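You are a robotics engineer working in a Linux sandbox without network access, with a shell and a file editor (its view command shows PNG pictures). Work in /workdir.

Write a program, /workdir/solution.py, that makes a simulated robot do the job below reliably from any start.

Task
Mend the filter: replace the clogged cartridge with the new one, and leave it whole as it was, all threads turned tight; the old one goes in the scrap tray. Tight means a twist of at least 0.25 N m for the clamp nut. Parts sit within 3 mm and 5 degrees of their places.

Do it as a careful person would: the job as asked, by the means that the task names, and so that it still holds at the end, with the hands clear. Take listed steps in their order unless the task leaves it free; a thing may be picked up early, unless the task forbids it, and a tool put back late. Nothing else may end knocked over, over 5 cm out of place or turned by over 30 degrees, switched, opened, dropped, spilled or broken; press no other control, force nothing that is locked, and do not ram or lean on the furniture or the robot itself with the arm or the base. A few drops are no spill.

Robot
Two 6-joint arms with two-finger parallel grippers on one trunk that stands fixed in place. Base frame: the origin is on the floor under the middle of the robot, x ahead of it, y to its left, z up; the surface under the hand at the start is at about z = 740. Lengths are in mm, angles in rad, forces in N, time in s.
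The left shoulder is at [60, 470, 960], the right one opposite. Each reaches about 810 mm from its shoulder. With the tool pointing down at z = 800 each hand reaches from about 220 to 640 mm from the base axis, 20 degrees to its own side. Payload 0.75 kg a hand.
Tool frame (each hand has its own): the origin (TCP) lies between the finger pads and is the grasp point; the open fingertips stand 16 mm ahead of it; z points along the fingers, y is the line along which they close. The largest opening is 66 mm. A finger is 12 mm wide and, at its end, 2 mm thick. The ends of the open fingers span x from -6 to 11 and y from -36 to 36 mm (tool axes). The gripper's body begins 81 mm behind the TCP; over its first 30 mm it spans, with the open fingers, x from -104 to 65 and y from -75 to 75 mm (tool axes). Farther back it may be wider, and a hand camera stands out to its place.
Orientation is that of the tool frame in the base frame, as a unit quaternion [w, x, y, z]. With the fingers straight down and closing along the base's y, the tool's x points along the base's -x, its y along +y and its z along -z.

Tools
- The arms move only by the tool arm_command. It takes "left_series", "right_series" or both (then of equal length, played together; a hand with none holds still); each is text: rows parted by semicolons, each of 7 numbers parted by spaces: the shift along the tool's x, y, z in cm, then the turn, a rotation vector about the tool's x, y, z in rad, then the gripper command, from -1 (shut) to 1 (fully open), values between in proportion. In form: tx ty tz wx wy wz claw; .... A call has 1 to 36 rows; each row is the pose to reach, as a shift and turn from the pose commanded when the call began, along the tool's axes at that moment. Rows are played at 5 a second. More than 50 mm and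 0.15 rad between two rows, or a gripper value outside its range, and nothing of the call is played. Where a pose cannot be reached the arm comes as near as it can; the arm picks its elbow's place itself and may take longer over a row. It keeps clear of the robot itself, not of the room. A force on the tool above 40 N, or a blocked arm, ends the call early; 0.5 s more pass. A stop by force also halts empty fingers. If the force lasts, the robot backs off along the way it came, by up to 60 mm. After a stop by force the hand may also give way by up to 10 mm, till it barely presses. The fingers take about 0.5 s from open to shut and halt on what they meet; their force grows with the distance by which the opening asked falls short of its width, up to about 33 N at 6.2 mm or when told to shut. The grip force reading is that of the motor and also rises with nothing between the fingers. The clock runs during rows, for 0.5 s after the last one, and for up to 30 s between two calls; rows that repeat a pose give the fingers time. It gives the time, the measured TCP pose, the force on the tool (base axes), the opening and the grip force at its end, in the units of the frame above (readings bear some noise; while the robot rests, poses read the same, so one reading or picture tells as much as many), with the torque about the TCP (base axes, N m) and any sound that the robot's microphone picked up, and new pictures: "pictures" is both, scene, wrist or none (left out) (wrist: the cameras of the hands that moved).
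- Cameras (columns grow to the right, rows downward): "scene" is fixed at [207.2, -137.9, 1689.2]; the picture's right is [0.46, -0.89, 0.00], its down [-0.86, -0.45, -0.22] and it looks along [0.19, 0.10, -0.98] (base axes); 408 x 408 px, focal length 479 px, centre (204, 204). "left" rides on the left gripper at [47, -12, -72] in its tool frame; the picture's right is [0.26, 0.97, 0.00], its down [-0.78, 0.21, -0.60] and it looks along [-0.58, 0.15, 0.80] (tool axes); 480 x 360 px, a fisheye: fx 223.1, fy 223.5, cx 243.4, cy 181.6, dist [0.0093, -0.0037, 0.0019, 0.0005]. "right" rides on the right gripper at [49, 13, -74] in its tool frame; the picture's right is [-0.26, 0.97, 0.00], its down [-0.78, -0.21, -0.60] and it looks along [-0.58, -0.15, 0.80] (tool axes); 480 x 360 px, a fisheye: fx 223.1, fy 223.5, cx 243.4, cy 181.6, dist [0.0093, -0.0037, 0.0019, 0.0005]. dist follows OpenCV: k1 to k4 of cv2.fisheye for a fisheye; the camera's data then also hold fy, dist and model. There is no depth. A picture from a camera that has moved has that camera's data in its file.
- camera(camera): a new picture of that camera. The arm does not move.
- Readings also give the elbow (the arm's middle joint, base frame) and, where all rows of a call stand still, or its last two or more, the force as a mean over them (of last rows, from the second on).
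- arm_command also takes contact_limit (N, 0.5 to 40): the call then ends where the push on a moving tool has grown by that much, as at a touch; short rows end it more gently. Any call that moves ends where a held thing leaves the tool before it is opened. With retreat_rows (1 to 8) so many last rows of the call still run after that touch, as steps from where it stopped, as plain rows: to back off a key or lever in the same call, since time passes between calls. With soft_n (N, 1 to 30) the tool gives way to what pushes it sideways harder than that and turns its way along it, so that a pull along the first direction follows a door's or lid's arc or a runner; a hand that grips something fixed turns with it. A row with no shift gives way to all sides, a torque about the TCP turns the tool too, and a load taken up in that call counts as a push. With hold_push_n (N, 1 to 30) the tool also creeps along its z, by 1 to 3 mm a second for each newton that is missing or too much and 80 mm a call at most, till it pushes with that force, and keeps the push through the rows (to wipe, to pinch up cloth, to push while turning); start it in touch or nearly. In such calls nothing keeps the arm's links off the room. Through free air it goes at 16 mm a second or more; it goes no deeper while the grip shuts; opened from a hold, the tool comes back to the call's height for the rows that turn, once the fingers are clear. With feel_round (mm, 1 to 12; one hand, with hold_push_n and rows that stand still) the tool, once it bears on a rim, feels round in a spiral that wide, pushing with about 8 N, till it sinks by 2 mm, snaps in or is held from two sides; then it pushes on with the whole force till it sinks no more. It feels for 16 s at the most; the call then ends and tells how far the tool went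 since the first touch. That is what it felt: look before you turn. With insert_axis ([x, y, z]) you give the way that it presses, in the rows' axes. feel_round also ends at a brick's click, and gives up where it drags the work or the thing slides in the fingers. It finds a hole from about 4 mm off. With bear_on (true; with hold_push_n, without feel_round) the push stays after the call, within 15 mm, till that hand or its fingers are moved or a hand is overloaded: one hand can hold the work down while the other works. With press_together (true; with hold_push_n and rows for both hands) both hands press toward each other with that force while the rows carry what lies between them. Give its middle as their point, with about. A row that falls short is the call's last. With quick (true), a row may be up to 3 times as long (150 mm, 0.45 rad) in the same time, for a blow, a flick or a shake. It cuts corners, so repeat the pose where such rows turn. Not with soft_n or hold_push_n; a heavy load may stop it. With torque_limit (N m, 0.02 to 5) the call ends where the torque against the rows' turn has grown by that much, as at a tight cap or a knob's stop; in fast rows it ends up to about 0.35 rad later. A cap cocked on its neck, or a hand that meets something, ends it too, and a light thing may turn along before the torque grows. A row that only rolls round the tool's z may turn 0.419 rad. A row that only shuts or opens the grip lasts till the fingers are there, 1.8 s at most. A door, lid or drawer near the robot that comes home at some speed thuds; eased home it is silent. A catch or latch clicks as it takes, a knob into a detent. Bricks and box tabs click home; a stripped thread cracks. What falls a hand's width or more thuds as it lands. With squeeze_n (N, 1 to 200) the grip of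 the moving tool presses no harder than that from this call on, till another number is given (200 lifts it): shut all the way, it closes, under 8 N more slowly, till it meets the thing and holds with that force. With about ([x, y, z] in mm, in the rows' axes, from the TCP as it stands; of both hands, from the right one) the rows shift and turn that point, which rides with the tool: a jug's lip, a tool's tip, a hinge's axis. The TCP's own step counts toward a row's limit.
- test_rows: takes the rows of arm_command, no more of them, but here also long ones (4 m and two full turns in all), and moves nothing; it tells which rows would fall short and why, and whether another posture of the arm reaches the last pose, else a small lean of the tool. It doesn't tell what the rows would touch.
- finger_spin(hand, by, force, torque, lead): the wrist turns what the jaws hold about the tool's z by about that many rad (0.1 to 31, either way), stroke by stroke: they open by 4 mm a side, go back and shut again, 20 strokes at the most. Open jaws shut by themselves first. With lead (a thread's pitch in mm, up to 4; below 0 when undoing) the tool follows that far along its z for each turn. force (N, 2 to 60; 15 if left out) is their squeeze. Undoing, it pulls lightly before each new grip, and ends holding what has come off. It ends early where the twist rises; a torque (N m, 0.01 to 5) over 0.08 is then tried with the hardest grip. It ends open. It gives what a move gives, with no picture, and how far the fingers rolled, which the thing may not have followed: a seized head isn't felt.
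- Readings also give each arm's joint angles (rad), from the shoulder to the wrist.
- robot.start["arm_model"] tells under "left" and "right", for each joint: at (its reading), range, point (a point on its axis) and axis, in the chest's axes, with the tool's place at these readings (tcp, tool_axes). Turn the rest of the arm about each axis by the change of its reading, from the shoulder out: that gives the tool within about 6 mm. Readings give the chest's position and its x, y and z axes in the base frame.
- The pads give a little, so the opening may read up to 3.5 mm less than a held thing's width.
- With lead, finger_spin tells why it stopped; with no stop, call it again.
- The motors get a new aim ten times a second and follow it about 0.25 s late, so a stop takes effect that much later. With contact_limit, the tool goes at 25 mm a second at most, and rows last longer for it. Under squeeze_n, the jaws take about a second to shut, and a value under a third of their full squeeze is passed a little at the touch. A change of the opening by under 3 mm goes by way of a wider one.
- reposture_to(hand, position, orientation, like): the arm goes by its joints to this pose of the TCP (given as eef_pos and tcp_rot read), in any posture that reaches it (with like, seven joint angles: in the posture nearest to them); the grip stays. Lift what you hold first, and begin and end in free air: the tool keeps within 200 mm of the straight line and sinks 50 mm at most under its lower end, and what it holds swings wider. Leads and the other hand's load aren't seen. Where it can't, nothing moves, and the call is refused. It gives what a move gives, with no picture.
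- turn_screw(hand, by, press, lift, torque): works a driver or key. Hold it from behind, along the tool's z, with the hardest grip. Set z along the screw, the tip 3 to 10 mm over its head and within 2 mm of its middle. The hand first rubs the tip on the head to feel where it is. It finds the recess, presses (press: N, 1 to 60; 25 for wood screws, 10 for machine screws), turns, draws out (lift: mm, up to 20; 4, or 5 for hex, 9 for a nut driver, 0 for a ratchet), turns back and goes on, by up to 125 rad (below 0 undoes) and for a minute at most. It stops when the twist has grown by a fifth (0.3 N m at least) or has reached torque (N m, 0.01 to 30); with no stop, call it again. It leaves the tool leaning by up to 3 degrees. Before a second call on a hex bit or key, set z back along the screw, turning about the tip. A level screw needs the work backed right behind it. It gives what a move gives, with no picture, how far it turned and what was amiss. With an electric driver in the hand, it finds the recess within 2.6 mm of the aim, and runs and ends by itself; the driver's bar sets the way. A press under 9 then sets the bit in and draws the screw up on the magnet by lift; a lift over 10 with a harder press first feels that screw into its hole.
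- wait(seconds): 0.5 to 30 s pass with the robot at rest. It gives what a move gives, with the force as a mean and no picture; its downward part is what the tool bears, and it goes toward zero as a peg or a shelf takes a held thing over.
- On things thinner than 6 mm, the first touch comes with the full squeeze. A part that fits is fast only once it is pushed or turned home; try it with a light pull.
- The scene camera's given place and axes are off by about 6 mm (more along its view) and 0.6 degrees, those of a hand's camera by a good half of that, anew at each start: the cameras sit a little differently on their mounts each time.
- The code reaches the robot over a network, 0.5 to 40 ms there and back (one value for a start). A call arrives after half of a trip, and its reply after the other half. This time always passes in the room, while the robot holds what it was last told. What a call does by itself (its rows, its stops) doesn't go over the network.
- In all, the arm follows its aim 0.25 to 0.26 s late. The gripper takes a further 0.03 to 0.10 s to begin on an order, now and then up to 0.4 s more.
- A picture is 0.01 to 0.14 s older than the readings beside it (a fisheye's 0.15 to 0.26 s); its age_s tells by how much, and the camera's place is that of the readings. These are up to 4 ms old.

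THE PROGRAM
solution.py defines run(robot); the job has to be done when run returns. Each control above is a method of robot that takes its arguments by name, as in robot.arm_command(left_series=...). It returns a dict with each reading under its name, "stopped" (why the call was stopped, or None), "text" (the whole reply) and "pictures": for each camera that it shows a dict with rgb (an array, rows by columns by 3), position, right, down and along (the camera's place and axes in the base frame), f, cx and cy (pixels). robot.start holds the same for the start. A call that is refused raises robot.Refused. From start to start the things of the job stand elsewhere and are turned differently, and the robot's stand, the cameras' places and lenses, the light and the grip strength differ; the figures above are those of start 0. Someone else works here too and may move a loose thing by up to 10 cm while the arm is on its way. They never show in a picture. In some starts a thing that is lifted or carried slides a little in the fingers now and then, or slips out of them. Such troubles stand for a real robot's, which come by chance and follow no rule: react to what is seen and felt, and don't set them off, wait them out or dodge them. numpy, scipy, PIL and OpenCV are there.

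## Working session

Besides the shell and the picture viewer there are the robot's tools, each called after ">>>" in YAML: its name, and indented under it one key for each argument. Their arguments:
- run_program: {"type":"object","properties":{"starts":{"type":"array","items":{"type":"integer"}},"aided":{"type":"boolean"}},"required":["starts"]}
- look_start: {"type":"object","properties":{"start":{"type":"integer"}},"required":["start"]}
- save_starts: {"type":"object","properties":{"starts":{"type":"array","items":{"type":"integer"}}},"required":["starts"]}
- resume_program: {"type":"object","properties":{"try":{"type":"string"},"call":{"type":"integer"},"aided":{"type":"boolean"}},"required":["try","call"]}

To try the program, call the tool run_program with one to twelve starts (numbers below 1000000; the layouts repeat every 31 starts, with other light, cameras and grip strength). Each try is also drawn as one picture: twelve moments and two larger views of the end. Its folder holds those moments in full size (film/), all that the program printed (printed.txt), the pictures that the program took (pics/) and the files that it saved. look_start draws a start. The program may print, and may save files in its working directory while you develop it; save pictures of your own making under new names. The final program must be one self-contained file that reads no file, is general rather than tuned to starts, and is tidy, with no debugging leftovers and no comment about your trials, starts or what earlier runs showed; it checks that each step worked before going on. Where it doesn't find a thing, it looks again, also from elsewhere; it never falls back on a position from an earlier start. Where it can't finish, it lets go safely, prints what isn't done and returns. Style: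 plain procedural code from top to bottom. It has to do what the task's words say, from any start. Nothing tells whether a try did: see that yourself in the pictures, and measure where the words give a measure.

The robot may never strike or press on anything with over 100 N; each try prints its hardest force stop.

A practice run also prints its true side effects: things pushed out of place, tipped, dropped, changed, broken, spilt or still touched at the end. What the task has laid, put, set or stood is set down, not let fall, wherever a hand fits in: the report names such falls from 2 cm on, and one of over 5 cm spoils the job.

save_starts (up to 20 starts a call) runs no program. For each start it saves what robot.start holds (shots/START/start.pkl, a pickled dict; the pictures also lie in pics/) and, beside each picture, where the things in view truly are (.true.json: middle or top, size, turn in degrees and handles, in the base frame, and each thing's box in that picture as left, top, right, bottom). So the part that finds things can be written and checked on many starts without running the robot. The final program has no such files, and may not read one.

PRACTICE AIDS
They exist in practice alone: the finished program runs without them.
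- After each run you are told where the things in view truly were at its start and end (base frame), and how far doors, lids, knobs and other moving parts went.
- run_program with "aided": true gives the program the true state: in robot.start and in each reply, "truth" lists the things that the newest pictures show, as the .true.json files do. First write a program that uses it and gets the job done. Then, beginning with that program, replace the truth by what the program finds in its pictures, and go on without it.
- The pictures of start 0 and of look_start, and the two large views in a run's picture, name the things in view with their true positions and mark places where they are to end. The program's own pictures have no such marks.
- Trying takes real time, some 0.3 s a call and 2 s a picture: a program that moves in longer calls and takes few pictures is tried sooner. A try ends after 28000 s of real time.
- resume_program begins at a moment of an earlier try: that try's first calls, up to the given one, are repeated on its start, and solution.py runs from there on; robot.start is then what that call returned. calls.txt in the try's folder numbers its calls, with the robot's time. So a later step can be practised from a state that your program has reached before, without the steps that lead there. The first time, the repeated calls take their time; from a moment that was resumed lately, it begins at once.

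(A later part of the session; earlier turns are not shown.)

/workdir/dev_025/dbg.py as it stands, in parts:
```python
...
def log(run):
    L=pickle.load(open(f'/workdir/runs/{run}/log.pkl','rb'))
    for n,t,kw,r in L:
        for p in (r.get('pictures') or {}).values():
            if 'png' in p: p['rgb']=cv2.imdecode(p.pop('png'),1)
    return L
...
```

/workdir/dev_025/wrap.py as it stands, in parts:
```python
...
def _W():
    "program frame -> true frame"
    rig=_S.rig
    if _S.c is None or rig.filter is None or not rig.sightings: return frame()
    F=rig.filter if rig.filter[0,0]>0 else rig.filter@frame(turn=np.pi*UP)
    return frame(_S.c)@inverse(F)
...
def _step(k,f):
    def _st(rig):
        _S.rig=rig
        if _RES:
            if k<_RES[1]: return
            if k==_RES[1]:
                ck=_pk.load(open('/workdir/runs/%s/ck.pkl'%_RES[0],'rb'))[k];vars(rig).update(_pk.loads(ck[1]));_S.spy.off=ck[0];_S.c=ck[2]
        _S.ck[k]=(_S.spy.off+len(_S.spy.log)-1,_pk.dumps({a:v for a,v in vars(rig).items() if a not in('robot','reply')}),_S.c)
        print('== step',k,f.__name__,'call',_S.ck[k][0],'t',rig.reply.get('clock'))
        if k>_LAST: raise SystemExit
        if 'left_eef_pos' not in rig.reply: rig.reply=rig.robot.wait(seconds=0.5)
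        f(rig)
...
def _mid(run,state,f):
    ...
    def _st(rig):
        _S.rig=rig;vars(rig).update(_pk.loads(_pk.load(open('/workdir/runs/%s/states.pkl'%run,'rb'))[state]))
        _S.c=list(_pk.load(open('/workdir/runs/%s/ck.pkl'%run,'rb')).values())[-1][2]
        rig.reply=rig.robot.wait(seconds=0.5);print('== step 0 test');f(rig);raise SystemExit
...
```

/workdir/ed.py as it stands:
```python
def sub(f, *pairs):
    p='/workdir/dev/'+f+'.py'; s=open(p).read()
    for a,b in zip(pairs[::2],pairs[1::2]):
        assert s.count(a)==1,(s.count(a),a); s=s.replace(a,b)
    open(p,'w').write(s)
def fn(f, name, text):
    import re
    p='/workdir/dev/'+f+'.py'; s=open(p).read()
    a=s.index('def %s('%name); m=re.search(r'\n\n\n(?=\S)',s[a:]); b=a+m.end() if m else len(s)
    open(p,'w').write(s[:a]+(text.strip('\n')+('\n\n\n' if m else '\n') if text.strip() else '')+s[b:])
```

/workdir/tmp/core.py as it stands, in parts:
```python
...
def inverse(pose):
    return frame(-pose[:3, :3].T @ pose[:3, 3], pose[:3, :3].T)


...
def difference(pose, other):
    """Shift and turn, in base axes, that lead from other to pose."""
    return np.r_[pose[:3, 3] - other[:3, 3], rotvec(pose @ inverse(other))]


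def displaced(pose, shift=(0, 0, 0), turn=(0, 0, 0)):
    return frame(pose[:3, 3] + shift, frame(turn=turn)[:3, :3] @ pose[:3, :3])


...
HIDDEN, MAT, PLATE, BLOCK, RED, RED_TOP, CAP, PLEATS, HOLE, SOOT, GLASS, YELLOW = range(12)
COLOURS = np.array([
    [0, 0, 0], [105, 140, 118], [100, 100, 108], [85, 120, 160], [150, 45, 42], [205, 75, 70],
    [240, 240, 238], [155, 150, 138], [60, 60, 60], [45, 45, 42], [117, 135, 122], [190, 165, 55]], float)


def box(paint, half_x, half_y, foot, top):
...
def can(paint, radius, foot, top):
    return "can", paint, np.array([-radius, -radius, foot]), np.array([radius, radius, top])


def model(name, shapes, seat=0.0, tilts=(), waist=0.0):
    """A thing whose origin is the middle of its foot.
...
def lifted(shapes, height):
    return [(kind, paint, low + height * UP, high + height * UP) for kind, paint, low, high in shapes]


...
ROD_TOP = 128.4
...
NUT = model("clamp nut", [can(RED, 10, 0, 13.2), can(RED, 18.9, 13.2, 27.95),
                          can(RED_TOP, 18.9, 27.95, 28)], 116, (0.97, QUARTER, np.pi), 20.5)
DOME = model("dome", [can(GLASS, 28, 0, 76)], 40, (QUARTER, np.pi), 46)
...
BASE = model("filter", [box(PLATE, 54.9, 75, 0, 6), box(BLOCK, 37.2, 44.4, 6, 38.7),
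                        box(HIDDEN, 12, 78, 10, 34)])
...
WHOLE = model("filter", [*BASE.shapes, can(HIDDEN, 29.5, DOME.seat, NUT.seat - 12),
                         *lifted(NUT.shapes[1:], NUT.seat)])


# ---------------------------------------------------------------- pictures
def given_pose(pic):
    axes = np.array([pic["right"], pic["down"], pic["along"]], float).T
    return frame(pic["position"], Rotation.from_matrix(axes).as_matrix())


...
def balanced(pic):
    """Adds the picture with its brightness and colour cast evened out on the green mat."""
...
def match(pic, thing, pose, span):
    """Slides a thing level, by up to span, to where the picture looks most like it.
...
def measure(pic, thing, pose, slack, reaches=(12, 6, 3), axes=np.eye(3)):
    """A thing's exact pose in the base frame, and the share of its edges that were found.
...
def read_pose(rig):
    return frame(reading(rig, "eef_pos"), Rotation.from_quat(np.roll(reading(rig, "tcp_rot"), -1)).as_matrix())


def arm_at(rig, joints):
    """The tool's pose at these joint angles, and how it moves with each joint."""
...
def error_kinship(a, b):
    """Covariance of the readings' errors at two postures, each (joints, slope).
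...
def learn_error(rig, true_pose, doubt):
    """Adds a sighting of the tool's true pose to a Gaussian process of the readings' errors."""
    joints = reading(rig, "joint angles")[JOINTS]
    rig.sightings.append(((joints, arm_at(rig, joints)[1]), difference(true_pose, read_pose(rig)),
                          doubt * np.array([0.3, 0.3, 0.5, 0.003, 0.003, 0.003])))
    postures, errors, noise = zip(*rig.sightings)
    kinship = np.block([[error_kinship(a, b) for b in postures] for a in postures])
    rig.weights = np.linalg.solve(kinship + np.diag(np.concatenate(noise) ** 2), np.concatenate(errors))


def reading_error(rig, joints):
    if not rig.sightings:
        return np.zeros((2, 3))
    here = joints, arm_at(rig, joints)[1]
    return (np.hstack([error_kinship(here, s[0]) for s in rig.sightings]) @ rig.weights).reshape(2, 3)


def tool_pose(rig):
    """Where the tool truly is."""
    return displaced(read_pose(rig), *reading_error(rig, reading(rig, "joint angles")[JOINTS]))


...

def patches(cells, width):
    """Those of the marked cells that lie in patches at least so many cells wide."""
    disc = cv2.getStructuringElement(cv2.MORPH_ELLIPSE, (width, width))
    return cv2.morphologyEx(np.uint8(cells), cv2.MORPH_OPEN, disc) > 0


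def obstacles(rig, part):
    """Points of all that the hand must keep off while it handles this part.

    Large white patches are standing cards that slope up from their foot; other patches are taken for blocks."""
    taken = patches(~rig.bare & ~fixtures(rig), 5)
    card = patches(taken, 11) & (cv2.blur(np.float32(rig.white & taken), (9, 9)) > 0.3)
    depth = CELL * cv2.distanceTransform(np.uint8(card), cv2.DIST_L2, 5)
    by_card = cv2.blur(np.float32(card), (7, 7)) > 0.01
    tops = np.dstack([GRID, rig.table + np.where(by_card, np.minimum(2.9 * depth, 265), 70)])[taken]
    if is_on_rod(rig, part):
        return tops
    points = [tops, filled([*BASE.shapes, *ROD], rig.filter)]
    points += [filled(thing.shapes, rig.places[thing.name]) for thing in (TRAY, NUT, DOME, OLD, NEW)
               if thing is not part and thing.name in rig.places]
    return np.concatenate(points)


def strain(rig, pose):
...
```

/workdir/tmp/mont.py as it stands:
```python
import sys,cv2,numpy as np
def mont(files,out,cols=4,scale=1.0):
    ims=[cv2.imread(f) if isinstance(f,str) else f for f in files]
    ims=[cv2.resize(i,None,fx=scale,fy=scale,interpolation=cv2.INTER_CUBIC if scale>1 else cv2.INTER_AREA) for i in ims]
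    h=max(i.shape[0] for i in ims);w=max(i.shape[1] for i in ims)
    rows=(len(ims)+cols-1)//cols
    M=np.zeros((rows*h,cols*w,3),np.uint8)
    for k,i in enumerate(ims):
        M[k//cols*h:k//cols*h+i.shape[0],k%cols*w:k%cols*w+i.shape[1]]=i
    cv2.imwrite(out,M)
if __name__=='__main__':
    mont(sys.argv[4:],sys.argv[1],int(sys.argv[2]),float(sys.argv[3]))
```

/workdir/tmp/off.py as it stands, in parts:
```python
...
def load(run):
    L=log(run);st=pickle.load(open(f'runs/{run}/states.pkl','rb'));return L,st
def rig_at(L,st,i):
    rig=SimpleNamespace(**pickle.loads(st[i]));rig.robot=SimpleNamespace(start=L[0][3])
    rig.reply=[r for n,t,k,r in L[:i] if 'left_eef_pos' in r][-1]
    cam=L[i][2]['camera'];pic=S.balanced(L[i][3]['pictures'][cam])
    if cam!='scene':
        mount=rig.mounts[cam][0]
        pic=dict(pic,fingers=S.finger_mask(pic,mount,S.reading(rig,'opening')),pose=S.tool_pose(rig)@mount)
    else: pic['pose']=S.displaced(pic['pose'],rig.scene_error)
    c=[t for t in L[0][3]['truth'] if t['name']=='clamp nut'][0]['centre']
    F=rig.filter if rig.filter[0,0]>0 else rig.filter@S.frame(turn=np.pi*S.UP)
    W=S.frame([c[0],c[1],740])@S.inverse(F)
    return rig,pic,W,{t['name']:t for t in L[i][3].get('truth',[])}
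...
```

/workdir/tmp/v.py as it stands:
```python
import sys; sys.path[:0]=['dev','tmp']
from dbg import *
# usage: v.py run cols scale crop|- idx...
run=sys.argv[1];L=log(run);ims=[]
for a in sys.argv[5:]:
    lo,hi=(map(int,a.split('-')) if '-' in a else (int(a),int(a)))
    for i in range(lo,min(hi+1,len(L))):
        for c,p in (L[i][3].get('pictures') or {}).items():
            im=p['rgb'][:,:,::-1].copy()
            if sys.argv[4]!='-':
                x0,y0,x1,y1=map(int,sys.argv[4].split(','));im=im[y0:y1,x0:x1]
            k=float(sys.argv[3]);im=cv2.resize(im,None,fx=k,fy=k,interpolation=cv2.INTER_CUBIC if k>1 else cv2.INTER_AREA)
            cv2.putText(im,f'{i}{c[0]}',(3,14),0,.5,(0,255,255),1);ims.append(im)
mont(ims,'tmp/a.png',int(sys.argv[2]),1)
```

View /workdir/runs/027_start12/film.png

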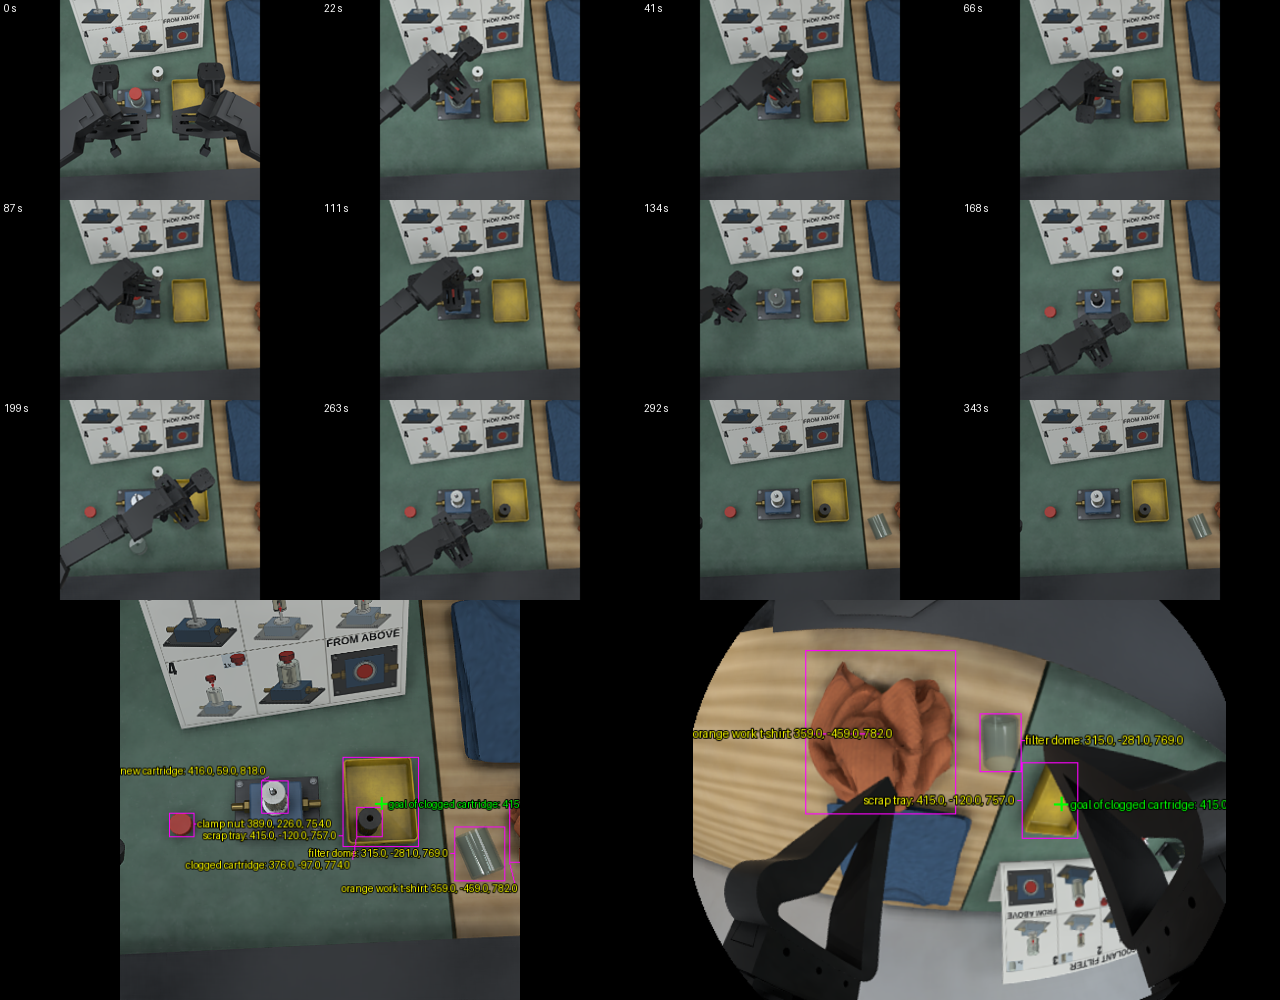

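```bash
cd /workdir && python3 tmp/v.py 027_start20 3 0.8 - 163 167 194 125 129 135; grep -E "recognise|look_again|Trying|search|left the tool|plan_grip" runs/027_start19/out.txt | sed 's/ F \[[^]]*\]//; s/ foot .*//' | cut -c1-120 | tail -24; sed -n '/^#141 free_spot/,/Trying/p' runs/027_start20/out.txt | cut -c1-170
```

```text
#108 recognise 0.94 clamp nut at [268.6  65.2 753.1] tilt 0 hd 52
#108 plan_grip lean 0.12 twist 0.00 stretch 545 cost 0
#135 recognise 0.71 dome at [282.4 -63.4 776.8] tilt 0 hd 34
#135 plan_grip lean 0.12 twist 0.00 stretch 544 cost 0
#164 look_again clogged cartridge at [ 425.6 -208.3  772.3] tilt 0 hd 169
#164 plan_grip lean 0.60 twist -0.40 stretch 575 cost 19
#169 recognise 0.66 new cartridge at [430.9  94.8 769.1] tilt 0 hd 145
#174 look_again RAISED the new cartridge is not where it was t224 tcp [426.9  92.7 795.9] ax [27.3 17.6] op 66.4
Trying again: the new cartridge is not where it was.
#183 recognise 0.69 new cartridge at [430.7  95.8 768.7] tilt 0 hd 67
#183 plan_grip lean 0.52 twist 0.00 stretch 573 cost 15
#187 recognise 0.80 new cartridge at [430.8  95.2 769.1] tilt 0 hd -169
#194 look_again new cartridge at [432.4  97.  768.6] tilt 1 hd -152
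#221 plan_grip lean 0.12 twist 0.00 stretch 441 cost 0
#226 recognise 0.73 dome at [282.  -63.9 776.9] tilt 0 hd 46
#231 look_again dome at [282.6 -63.7 776.3] tilt 0 hd 26
Trying again: the dome slipped out of the fingers.
#241 recognise 0.64 dome at [255.  -51.7 776.9] tilt 0 hd 81
#241 plan_grip lean 0.12 twist 0.00 stretch 439 cost 3
#245 recognise 0.76 dome at [254.6 -51.8 776.7] tilt 0 hd 11
#250 look_again dome at [255.1 -51.5 776.5] tilt 0 hd 41
#277 plan_grip lean 0.08 twist 0.00 stretch 558 cost 0
#282 recognise 0.95 clamp nut at [268.4  65.3 753.2] tilt 0 hd 75
#287 look_again clamp nut at [268.7  65.5 753.1] tilt 0 hd 63
#141 free_spot [332.  352.  738.8] twist 1.6
#147 check_hold [-37.2   0.  -22.8] [44.2  0. ] dome at [348.2 395.1 917.4] tilt 130 hd -110
   #148 put_aside/move/push  ['heard: thud'] t210 tcp [329.9 346.9 848.2] ax [-15.5 -32.3] op 45.2 F [-1.2 -0.4  1.2] foot [-70.6 272.7 103.9]
Trying again: the dome slipped out of the fingers.
```

View /workdir/tmp/a.png

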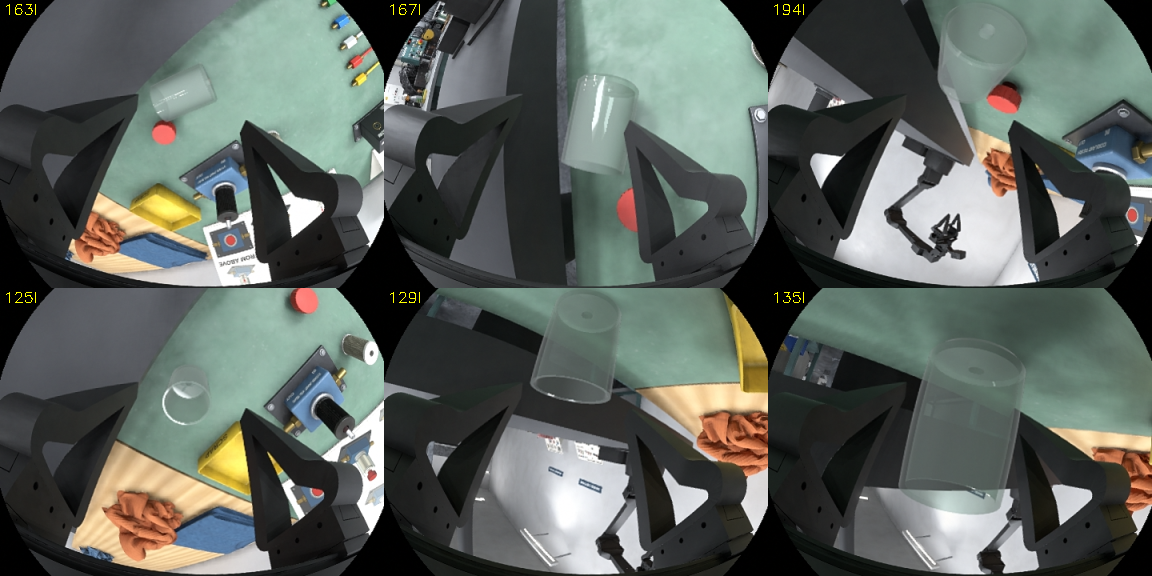

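```bash
cd /workdir && cat dev/dbg.py; ls shots | tr '\n' ' '; cat > tmp/t19.py <<'E'
from off import *
import glob
ims=[]
def wood_to_mat(colour):
    r,g,b=np.log(np.moveaxis(colour,-1,0)+8)
    return r-b,(r-g)/np.maximum(r-b,1e-3)
H=np.zeros((200,300))
for f in sorted(glob.glob('shots/*/start.pkl')):
    s=pickle.load(open(f,'rb'))
    for cam in('scene','right'):
        p=S.balanced(s['pictures'][cam]);w,h=wood_to_mat(p['colour']);m=(w>0.15)&(p['colour'].mean(-1)>50)
        H+=np.histogram2d(h[m],w[m],(200,300),((-0.3,1.7),(0,1.5)))[0]
        k=m&(w>0.3)&(w<0.8)&(h>0.2)&(h<0.6)
        print(f.split('/')[1],cam[0],np.round(np.percentile(w[k],[5,50,95]),2),np.round(np.percentile(h[k],[5,50,95]),2),np.median(p['colour'][k],0).round(),end=' | ' if cam=='scene' else '\n')
cv2.imwrite('tmp/a.png',cv2.resize(cv2.applyColorMap(np.uint8(np.clip(np.log1p(H)*35,0,255)),cv2.COLORMAP_JET),None,fx=2,fy=2,interpolation=0))
E
python3 tmp/t19.py
```

```text
import pickle, numpy as np, cv2, sys
from scipy.spatial.transform import Rotation as Rot
sys.path[:0]=['/workdir/tmp']
from mont import mont
np.set_printoptions(precision=2, suppress=True, linewidth=170)
def log(run):
    L=pickle.load(open(f'/workdir/runs/{run}/log.pkl','rb'))
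    for n,t,kw,r in L:
        for p in (r.get('pictures') or {}).values():
            if 'png' in p: p['rgb']=cv2.imdecode(p.pop('png'),1)
    return L
def rd(r,h='left'):
    w,x,y,z=r[h+'_tcp_rot'];T=np.eye(4);T[:3,:3]=Rot.from_quat([x,y,z,w]).as_matrix();T[:3,3]=r[h+'_eef_pos'];return T
def shots(L,cam='left'):
    out=[];last=None
    for i,(n,t,kw,r) in enumerate(L):
        if 'left_eef_pos' in r: last=r
        if cam in (r.get('pictures') or {}): out.append((i,t,last,r['pictures'][cam],r.get('truth')))
    return out
def draw(pic,k=3,crop=None,im=None):
    if im is None: im=cv2.resize(pic['rgb'][:,:,::-1],None,fx=k,fy=k,interpolation=cv2.INTER_CUBIC)
    if 'fit' in pic:
        P,f,n,c,e=pic['fit']
        for a,b,cc,ee in zip(f,n,c,e):
            m=a+ee*b
            cv2.circle(im,tuple(np.round((m+.5)*k-.5).astype(int)),1,(0,255,0) if abs(ee)<1 and cc>.2 else (0,0,255),-1)
    return im if crop is None else im[crop[1]*k:crop[3]*k,crop[0]*k:crop[2]*k]
0 1 10 11 155 156 157 158 159 160 161 162 163 164 165 166 186 187 188 189 190 191 192 193 2 3 4 5 6 7 8 9 0 s [0.4  0.46 0.52] [0.2  0.24 0.29] [165. 147. 100.] | 0 r [0.38 0.44 0.52] [0.2  0.22 0.32] [169. 152. 104.]
1 s [0.41 0.47 0.75] [0.2  0.21 0.47] [167. 149. 101.] | 1 r [0.32 0.47 0.79] [0.2  0.26 0.47] [117.  99.  66.]
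10 s [0.37 0.46 0.55] [0.23 0.27 0.31] [181. 157. 108.] | 10 r [0.41 0.47 0.54] [0.2  0.22 0.3 ] [177. 159. 107.]
11 s [0.37 0.43 0.5 ] [0.2  0.23 0.27] [176. 159. 110.] | 11 r [0.38 0.45 0.65] [0.2  0.22 0.41] [177. 158. 108.]
155 s [0.38 0.43 0.47] [0.2  0.22 0.27] [178. 162. 113.] | 155 r [0.35 0.53 0.8 ] [0.2  0.34 0.52] [138. 109.  73.]
156 s [0.36 0.45 0.63] [0.2  0.22 0.53] [172. 154. 107.] | 156 r [0.38 0.45 0.56] [0.2  0.22 0.36] [181. 163. 110.]
157 s [0.37 0.43 0.49] [0.2  0.22 0.26] [176. 159. 110.] | 157 r [0.41 0.47 0.65] [0.2  0.21 0.43] [173. 156. 105.]
158 s [0.38 0.45 0.51] [0.2  0.23 0.33] [179. 161. 110.] | 158 r [0.39 0.45 0.52] [0.2  0.21 0.3 ] [189. 170. 114.]
159 s [0.37 0.44 0.57] [0.2  0.21 0.51] [192. 174. 120.] | 159 r [0.35 0.45 0.7 ] [0.2  0.22 0.43] [161. 143.  98.]
160 s [0.37 0.43 0.5 ] [0.2  0.21 0.24] [189. 171. 119.] | 160 r [0.38 0.44 0.63] [0.2  0.22 0.41] [180. 162. 113.]
161 s [0.35 0.47 0.5 ] [0.2  0.21 0.56] [170. 153. 103.] | 161 r [0.38 0.46 0.66] [0.2  0.22 0.4 ] [152. 134.  92.]
162 s [0.37 0.48 0.55] [0.2  0.22 0.41] [164. 145.  97.] | 162 r [0.42 0.48 0.69] [0.2  0.21 0.41] [176. 158. 106.]
163 s [0.4  0.45 0.49] [0.2  0.23 0.27] [161. 144. 100.] | 163 r [0.4  0.46 0.63] [0.2  0.21 0.41] [181. 163. 111.]
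164 s [0.37 0.45 0.52] [0.23 0.25 0.28] [189. 168. 116.] | 164 r [0.38 0.43 0.5 ] [0.2  0.22 0.31] [181. 163. 113.]
165 s [0.36 0.42 0.51] [0.2  0.22 0.35] [179. 161. 112.] | 165 r [0.42 0.47 0.76] [0.2  0.21 0.48] [179. 161. 109.]
166 s [0.4  0.47 0.53] [0.21 0.23 0.31] [192. 170. 115.] | 166 r [0.4  0.47 0.57] [0.2  0.22 0.35] [171. 152. 102.]
186 s [0.36 0.42 0.47] [0.2  0.22 0.27] [184. 167. 118.] | 186 r [0.35 0.47 0.79] [0.2  0.27 0.51] [148. 115.  77.]
187 s [0.39 0.45 0.52] [0.22 0.24 0.33] [199. 177. 123.] | 187 r [0.4  0.46 0.52] [0.2  0.22 0.31] [184. 165. 111.]
188 s [0.39 0.44 0.49] [0.2  0.23 0.28] [163. 146. 101.] | 188 r [0.38 0.44 0.5 ] [0.2  0.22 0.27] [183. 165. 114.]
189 s [0.38 0.44 0.57] [0.2  0.22 0.43] [162. 145. 100.] | 189 r [0.39 0.44 0.51] [0.2  0.22 0.33] [185. 167. 114.]
190 s [0.35 0.41 0.56] [0.2  0.2  0.55] [180. 165. 115.] | 190 r [0.36 0.46 0.78] [0.2  0.23 0.48] [131. 114.  77.]
191 s [0.37 0.44 0.54] [0.2  0.22 0.41] [180. 162. 111.] | 191 r [0.39 0.45 0.52] [0.2  0.22 0.31] [187. 169. 116.]
192 s [0.36 0.43 0.57] [0.2  0.22 0.44] [178. 161. 111.] | 192 r [0.37 0.42 0.5 ] [0.21 0.23 0.32] [189. 170. 119.]
193 s [0.34 0.44 0.49] [0.2  0.23 0.26] [182. 163. 113.] | 193 r [0.4  0.46 0.52] [0.2  0.22 0.29] [180. 162. 110.]
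2 s [0.39 0.44 0.52] [0.2  0.22 0.27] [173. 156. 107.] | 2 r [0.39 0.45 0.54] [0.2  0.21 0.34] [185. 167. 114.]
3 s [0.37 0.43 0.49] [0.2  0.22 0.25] [184. 166. 116.] | 3 r [0.37 0.42 0.5 ] [0.21 0.23 0.33] [184. 166. 116.]
4 s [0.37 0.47 0.55] [0.2  0.22 0.42] [179. 161. 110.] | 4 r [0.38 0.46 0.71] [0.2  0.21 0.45] [171. 151. 102.]
5 s [0.41 0.47 0.7 ] [0.2  0.21 0.53] [166. 148.  99.] | 5 r [0.38 0.45 0.74] [0.2  0.22 0.47] [151. 127.  87.]
6 s [0.37 0.45 0.57] [0.2  0.22 0.39] [168. 150. 103.] | 6 r [0.39 0.45 0.67] [0.2  0.21 0.42] [172. 155. 105.]
7 s [0.37 0.43 0.51] [0.23 0.24 0.33] [178. 158. 111.] | 7 r [0.42 0.6  0.8 ] [0.21 0.39 0.52] [138. 105.  68.]
8 s [0.42 0.47 0.5 ] [0.2  0.22 0.24] [205. 185. 126.] | 8 r [0.4  0.45 0.64] [0.2  0.21 0.42] [177. 160. 109.]
9 s [0.38 0.42 0.48] [0.2  0.21 0.23] [178. 162. 114.] | 9 r [0.38 0.44 0.53] [0.2  0.22 0.34] [184. 165. 114.]
```

View /workdir/tmp/a.png

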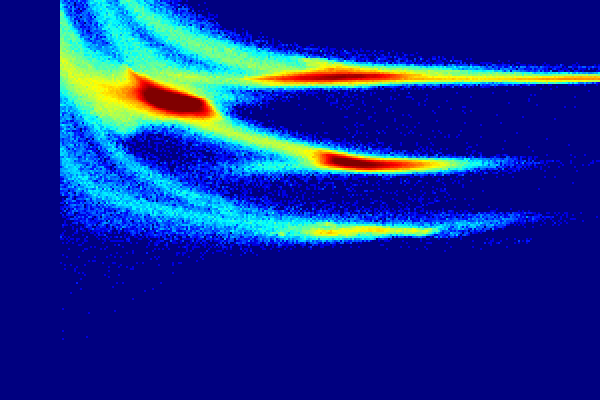

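```bash
cd /workdir && cp -r dev dev_027 && cat > tmp/e12.py <<'E'
import sys; sys.path.insert(0,'/workdir')
from ed import *
sub('vis','''[190, 165, 55]], float)
''','''[190, 165, 55]], float)
WOOD_COLOUR = np.array([180.0, 162.0, 112.0])
''','''                         *lifted(NUT.shapes[1:], NUT.seat)])
''','''                         *lifted(NUT.shapes[1:], NUT.seat)])
OPENED = model("filter", [*BASE.shapes, can(HIDDEN, 29.5, DOME.seat, ROD_TOP)])
''')
fn('vis','balanced','''
def patches(cells, width):
    """Those of the marked cells that lie in patches at least so many cells wide."""
    disc = cv2.getStructuringElement(cv2.MORPH_ELLIPSE, (width, width))
    return cv2.morphologyEx(np.uint8(cells), cv2.MORPH_OPEN, disc) > 0


def wood_as_mat(colour):
    """Repaints the bare wood beside the mat, so that things look the same on both."""
    r, g, b = np.log(np.moveaxis(colour, -1, 0) + 8)
    warmth = r - b
    wood = patches((warmth > 0.14) & (warmth < 0.6) & (r - g < 0.4 * warmth), 5)
    return np.float32(colour * (COLOURS[MAT] / WOOD_COLOUR) ** (wood * warmth / 0.45)[..., None])


def balanced(pic):
    """Adds the picture with its brightness and colour cast evened out on the green mat."""
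    rgb = pic["rgb"].astype(np.float32)
    r, g, b = np.moveaxis(cv2.GaussianBlur(rgb, (0, 0), 2) + 1, -1, 0)
    mat = (g * g > 1.25 * r * b) & (g > 50) & (b > 0.85 * r) & (b < 1.1 * g)
    gain = COLOURS[MAT] / np.median(rgb[mat], 0) if mat.sum() > 1500 else np.ones(3)
    return dict(pic, colour=wood_as_mat(cv2.GaussianBlur(rgb * gain, (0, 0), 0.7)), pose=given_pose(pic))
''')
fn('job','patches','')
sub('ctl','''    rig.sightings.append(((joints, arm_at(rig, joints)[1]), difference(true_pose, read_pose(rig)),
                          doubt * np.array([0.3, 0.3, 0.5, 0.003, 0.003, 0.003])))
    postures, errors, noise = zip(*rig.sightings)
''','''    rig.sightings[rig.hand].append(((joints, arm_at(rig, joints)[1]), difference(true_pose, read_pose(rig)),
                                    doubt * np.array([0.3, 0.3, 0.5, 0.003, 0.003, 0.003])))
    postures, errors, noise = zip(*rig.sightings[rig.hand])
''','rig.weights = np','rig.weights[rig.hand] = np','''    if not rig.sightings:
        return np.zeros((2, 3))
    here = joints, arm_at(rig, joints)[1]
    return (np.hstack([error_kinship(here, s[0]) for s in rig.sightings]) @ rig.weights).reshape(2, 3)
''','''    if not rig.sightings[rig.hand]:
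        return np.zeros((2, 3))
    here = joints, arm_at(rig, joints)[1]
    kinship = np.hstack([error_kinship(here, posture) for posture, _, _ in rig.sightings[rig.hand]])
    return (kinship @ rig.weights[rig.hand]).reshape(2, 3)
''','    if not rig.sightings:\n        new','    if not rig.sightings[rig.hand]:\n        new')
E
python3 tmp/e12.py
python3 - <<'E'
import re
s=open('/workdir/tmp/off.py').read()
s=s.replace("rig.robot=SimpleNamespace(start=L[0][3])\n","rig.robot=SimpleNamespace(start=L[0][3]);fixrig(rig)\n",1)
s+='''
def fixrig(rig):
    if isinstance(rig.sightings,list):
        rig.sightings={'left':[],'right':[],rig.hand:rig.sightings};rig.weights={rig.hand:rig.weights}
    vars(rig).setdefault('blocked',[]);vars(rig).setdefault('worker',rig.hand)
    return rig
'''
s=s.replace("c=[t for t in L[0][3]['truth'] if t['name']=='clamp nut'][0]['centre']","c=[t for t in L[0][3]['truth'] if t['name']=='clamp nut'][0]['centre'] if 'truth' in L[0][3] else rig.filter[:3,3]")
open('/workdir/tmp/off.py','w').write(s)
s=open('/workdir/dev/wrap.py').read()
s=s.replace("not rig.sightings:","not any(rig.sightings.values()):")
s=s.replace("vars(rig).update(_pk.loads(ck[1]));","vars(rig).update(_pk.loads(ck[1]));_fixrig(rig);").replace("'rb'))[state]))\n","'rb'))[state]));_fixrig(rig)\n")
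s+='''def _fixrig(rig):
    if isinstance(rig.sightings,list):
        rig.sightings={'left':[],'right':[],rig.hand:rig.sightings};rig.weights={rig.hand:rig.weights};rig.worker=rig.hand
'''
open('/workdir/dev/wrap.py','w').write(s)
E
cat > tmp/t20.py <<'E'
from off import *
import glob
from multiprocessing import Pool
OP=S.model("filter",[*S.BASE.shapes,S.can(S.HIDDEN,29.5,40,116),S.can(S.HIDDEN,20,116,144)])
def f(r):
    L,st=load(r);ck=pickle.load(open('runs/'+r+'/ck.pkl','rb'));fin=fixrig(SimpleNamespace(**pickle.loads(ck[1][1])))
    out=[]
    for i in [i for i in st if L[i][1]=='survey/hand_picture']:
        rig,pic,W,T=rig_at(L,st,i);rig.sightings,rig.weights=fin.sightings,fin.weights
        true=S.tool_pose(rig);raw=S.read_pose(rig);pic['pose']=raw@rig.mounts[rig.hand][0]
        pic['pose']=S.displaced(pic['pose'],(15,-10,4));raw=S.displaced(raw,(15,-10,4))
        g,sc=S.match(pic,OP,rig.filter,70)
        seen,share=S.measure(pic,OP,g,[15,15,15,.1,.1,.1],(20,12,6,3))
        e=S.difference(rig.filter@S.inverse(seen)@raw,true)*[1,1,1,57,57,57]
        out.append((sc,share,np.linalg.norm(e[:2]),e[2],np.linalg.norm(e[3:])))
    return r,out
with Pool(8) as p:
    for r,o in p.map(f,[os.path.basename(x) for x in sorted(glob.glob('runs/025*')+glob.glob('runs/027*'))]):
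        print(r[9:],' | '.join('%.2f %.2f %.1f %.1f %.1f'%x for x in o))
E
python3 tmp/t20.py
```

```text
101 0.83 0.99 0.8 0.1 0.3 | 0.71 0.95 1.0 -0.0 0.3 | 0.74 1.00 1.2 -0.2 0.4 | 0.77 0.97 1.3 0.0 0.4 | 0.76 0.98 1.7 -0.4 0.4
103 0.85 1.00 1.2 0.1 0.3 | 0.72 0.94 1.6 0.1 0.5 | 0.79 1.00 1.2 -0.2 0.4 | 0.80 1.00 1.7 0.1 0.6 | 0.81 0.98 1.7 -0.2 0.4
125 0.84 1.00 1.4 -0.2 0.5 | 0.67 1.00 0.8 0.2 0.2 | 0.81 1.00 1.4 -0.6 0.4 | 0.75 0.98 2.7 -0.1 0.9 | 0.73 1.00 1.4 -0.3 0.4
127 0.88 1.00 1.3 0.7 0.3 | 0.80 0.98 1.1 0.4 0.3 | 0.79 1.00 1.7 -0.0 0.5 | 0.81 0.99 2.2 0.1 0.7 | 0.79 0.98 4.7 -0.3 1.2
128 0.80 1.00 1.7 0.1 0.4 | 0.71 1.00 1.1 0.4 0.3 | 0.79 1.00 1.8 -0.3 0.5 | 0.79 1.00 1.3 0.2 0.4 | 0.85 1.00 2.1 -0.3 0.5
129 0.83 1.00 1.5 -0.3 0.5 | 0.75 0.96 1.7 0.4 0.5 | 0.78 1.00 2.2 0.1 0.5 | 0.81 1.00 2.9 -0.1 0.9 | 0.80 1.00 2.6 -0.2 0.7
130 0.85 1.00 1.2 -0.6 0.4 | 0.70 0.94 0.7 0.1 0.2 | 0.71 0.99 1.9 -0.4 0.6 | 0.79 0.99 1.6 0.2 0.5 | 0.79 0.96 5.7 -1.1 1.4
131 0.83 1.00 1.6 -0.4 0.4 | 0.75 1.00 1.4 0.3 0.4 | 0.77 1.00 2.3 -0.0 0.6 | 0.78 0.97 4.3 -0.3 1.6 | 0.85 1.00 3.0 -0.3 0.8
132 0.84 1.00 1.2 -0.0 0.4 | 0.73 0.97 0.9 0.1 0.3 | 0.78 1.00 1.3 0.2 0.4 | 0.77 0.99 3.8 -0.3 1.4 | 0.80 1.00 4.6 -0.5 1.2
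133 0.78 0.99 1.2 -0.0 0.4 | 0.71 1.00 1.8 -0.1 0.6 | 0.76 1.00 1.5 -0.6 0.5 | 0.76 1.00 3.6 -0.5 1.3 | 0.79 1.00 2.7 -0.4 0.7
135 0.87 1.00 0.8 -0.2 0.2 | 0.77 1.00 1.1 0.3 0.3 | 0.76 1.00 1.4 -0.5 0.4 | 0.79 1.00 2.9 0.0 0.9 | 0.88 0.99 1.5 -0.3 0.4
97 0.83 1.00 1.5 -0.2 0.4 | 0.73 1.00 1.8 0.3 0.6 | 0.81 1.00 1.4 -0.6 0.5 | 0.77 1.00 5.5 -0.5 1.9 | 0.84 1.00 1.5 -0.2 0.4
12 0.79 1.00 1.8 -0.7 0.6 | 0.71 1.00 1.0 0.1 0.3 | 0.78 0.99 1.7 0.0 0.6 | 0.79 0.98 1.5 0.4 0.5 | 0.77 1.00 2.4 -0.6 0.6
13 0.68 0.98 0.9 -0.2 0.4 | 0.65 0.88 2.1 -0.1 0.7 | 0.85 0.96 0.8 -0.1 0.3 | 0.76 0.93 1.6 -0.3 0.6 | 0.80 0.98 2.5 -0.3 0.8
14 0.87 1.00 1.6 -0.4 0.5 | 0.72 0.99 0.7 0.2 0.2 | 0.74 1.00 2.2 0.4 0.6 | 0.77 1.00 2.3 -0.0 0.7 | 0.82 0.99 2.5 -0.1 0.6
15 0.80 1.00 1.7 -0.6 0.6 | 0.69 1.00 1.9 -0.0 0.6 | 0.78 1.00 1.6 -0.3 0.4 | 0.72 0.99 4.8 -0.8 1.7 | 0.81 1.00 2.3 -0.6 0.5
16 0.88 1.00 1.2 0.1 0.4 | 0.78 0.99 0.8 0.2 0.2 | 0.81 1.00 1.9 -0.2 0.5 | 0.80 1.00 3.7 -0.1 1.2 | 0.85 0.98 2.2 -0.3 0.6
17 0.79 1.00 1.6 -0.2 0.5 | 0.69 0.96 0.8 0.3 0.2 | 0.76 1.00 1.1 -0.2 0.4 | 0.82 0.99 0.7 0.3 0.2 | 0.73 1.00 1.3 -0.5 0.3
18 0.82 1.00 1.9 -0.5 0.6 | 0.67 0.92 2.7 0.1 0.8 | 0.80 1.00 2.0 -0.3 0.6 | 0.74 1.00 2.2 0.1 0.7 | 0.79 0.96 2.4 -0.3 0.6
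19 0.75 0.98 0.8 -0.8 0.3 | 0.68 0.89 2.9 0.1 0.9 | 0.85 1.00 1.9 -0.1 0.5 | 0.81 0.95 2.9 -0.7 1.0 | 0.79 1.00 1.9 -0.2 0.6
20 0.83 1.00 1.4 -0.2 0.4 | 0.69 0.99 1.0 0.1 0.3 | 0.79 1.00 1.8 -0.2 0.5 | 0.75 1.00 2.7 -0.2 1.0 | 0.79 1.00 2.3 -0.7 0.6
```

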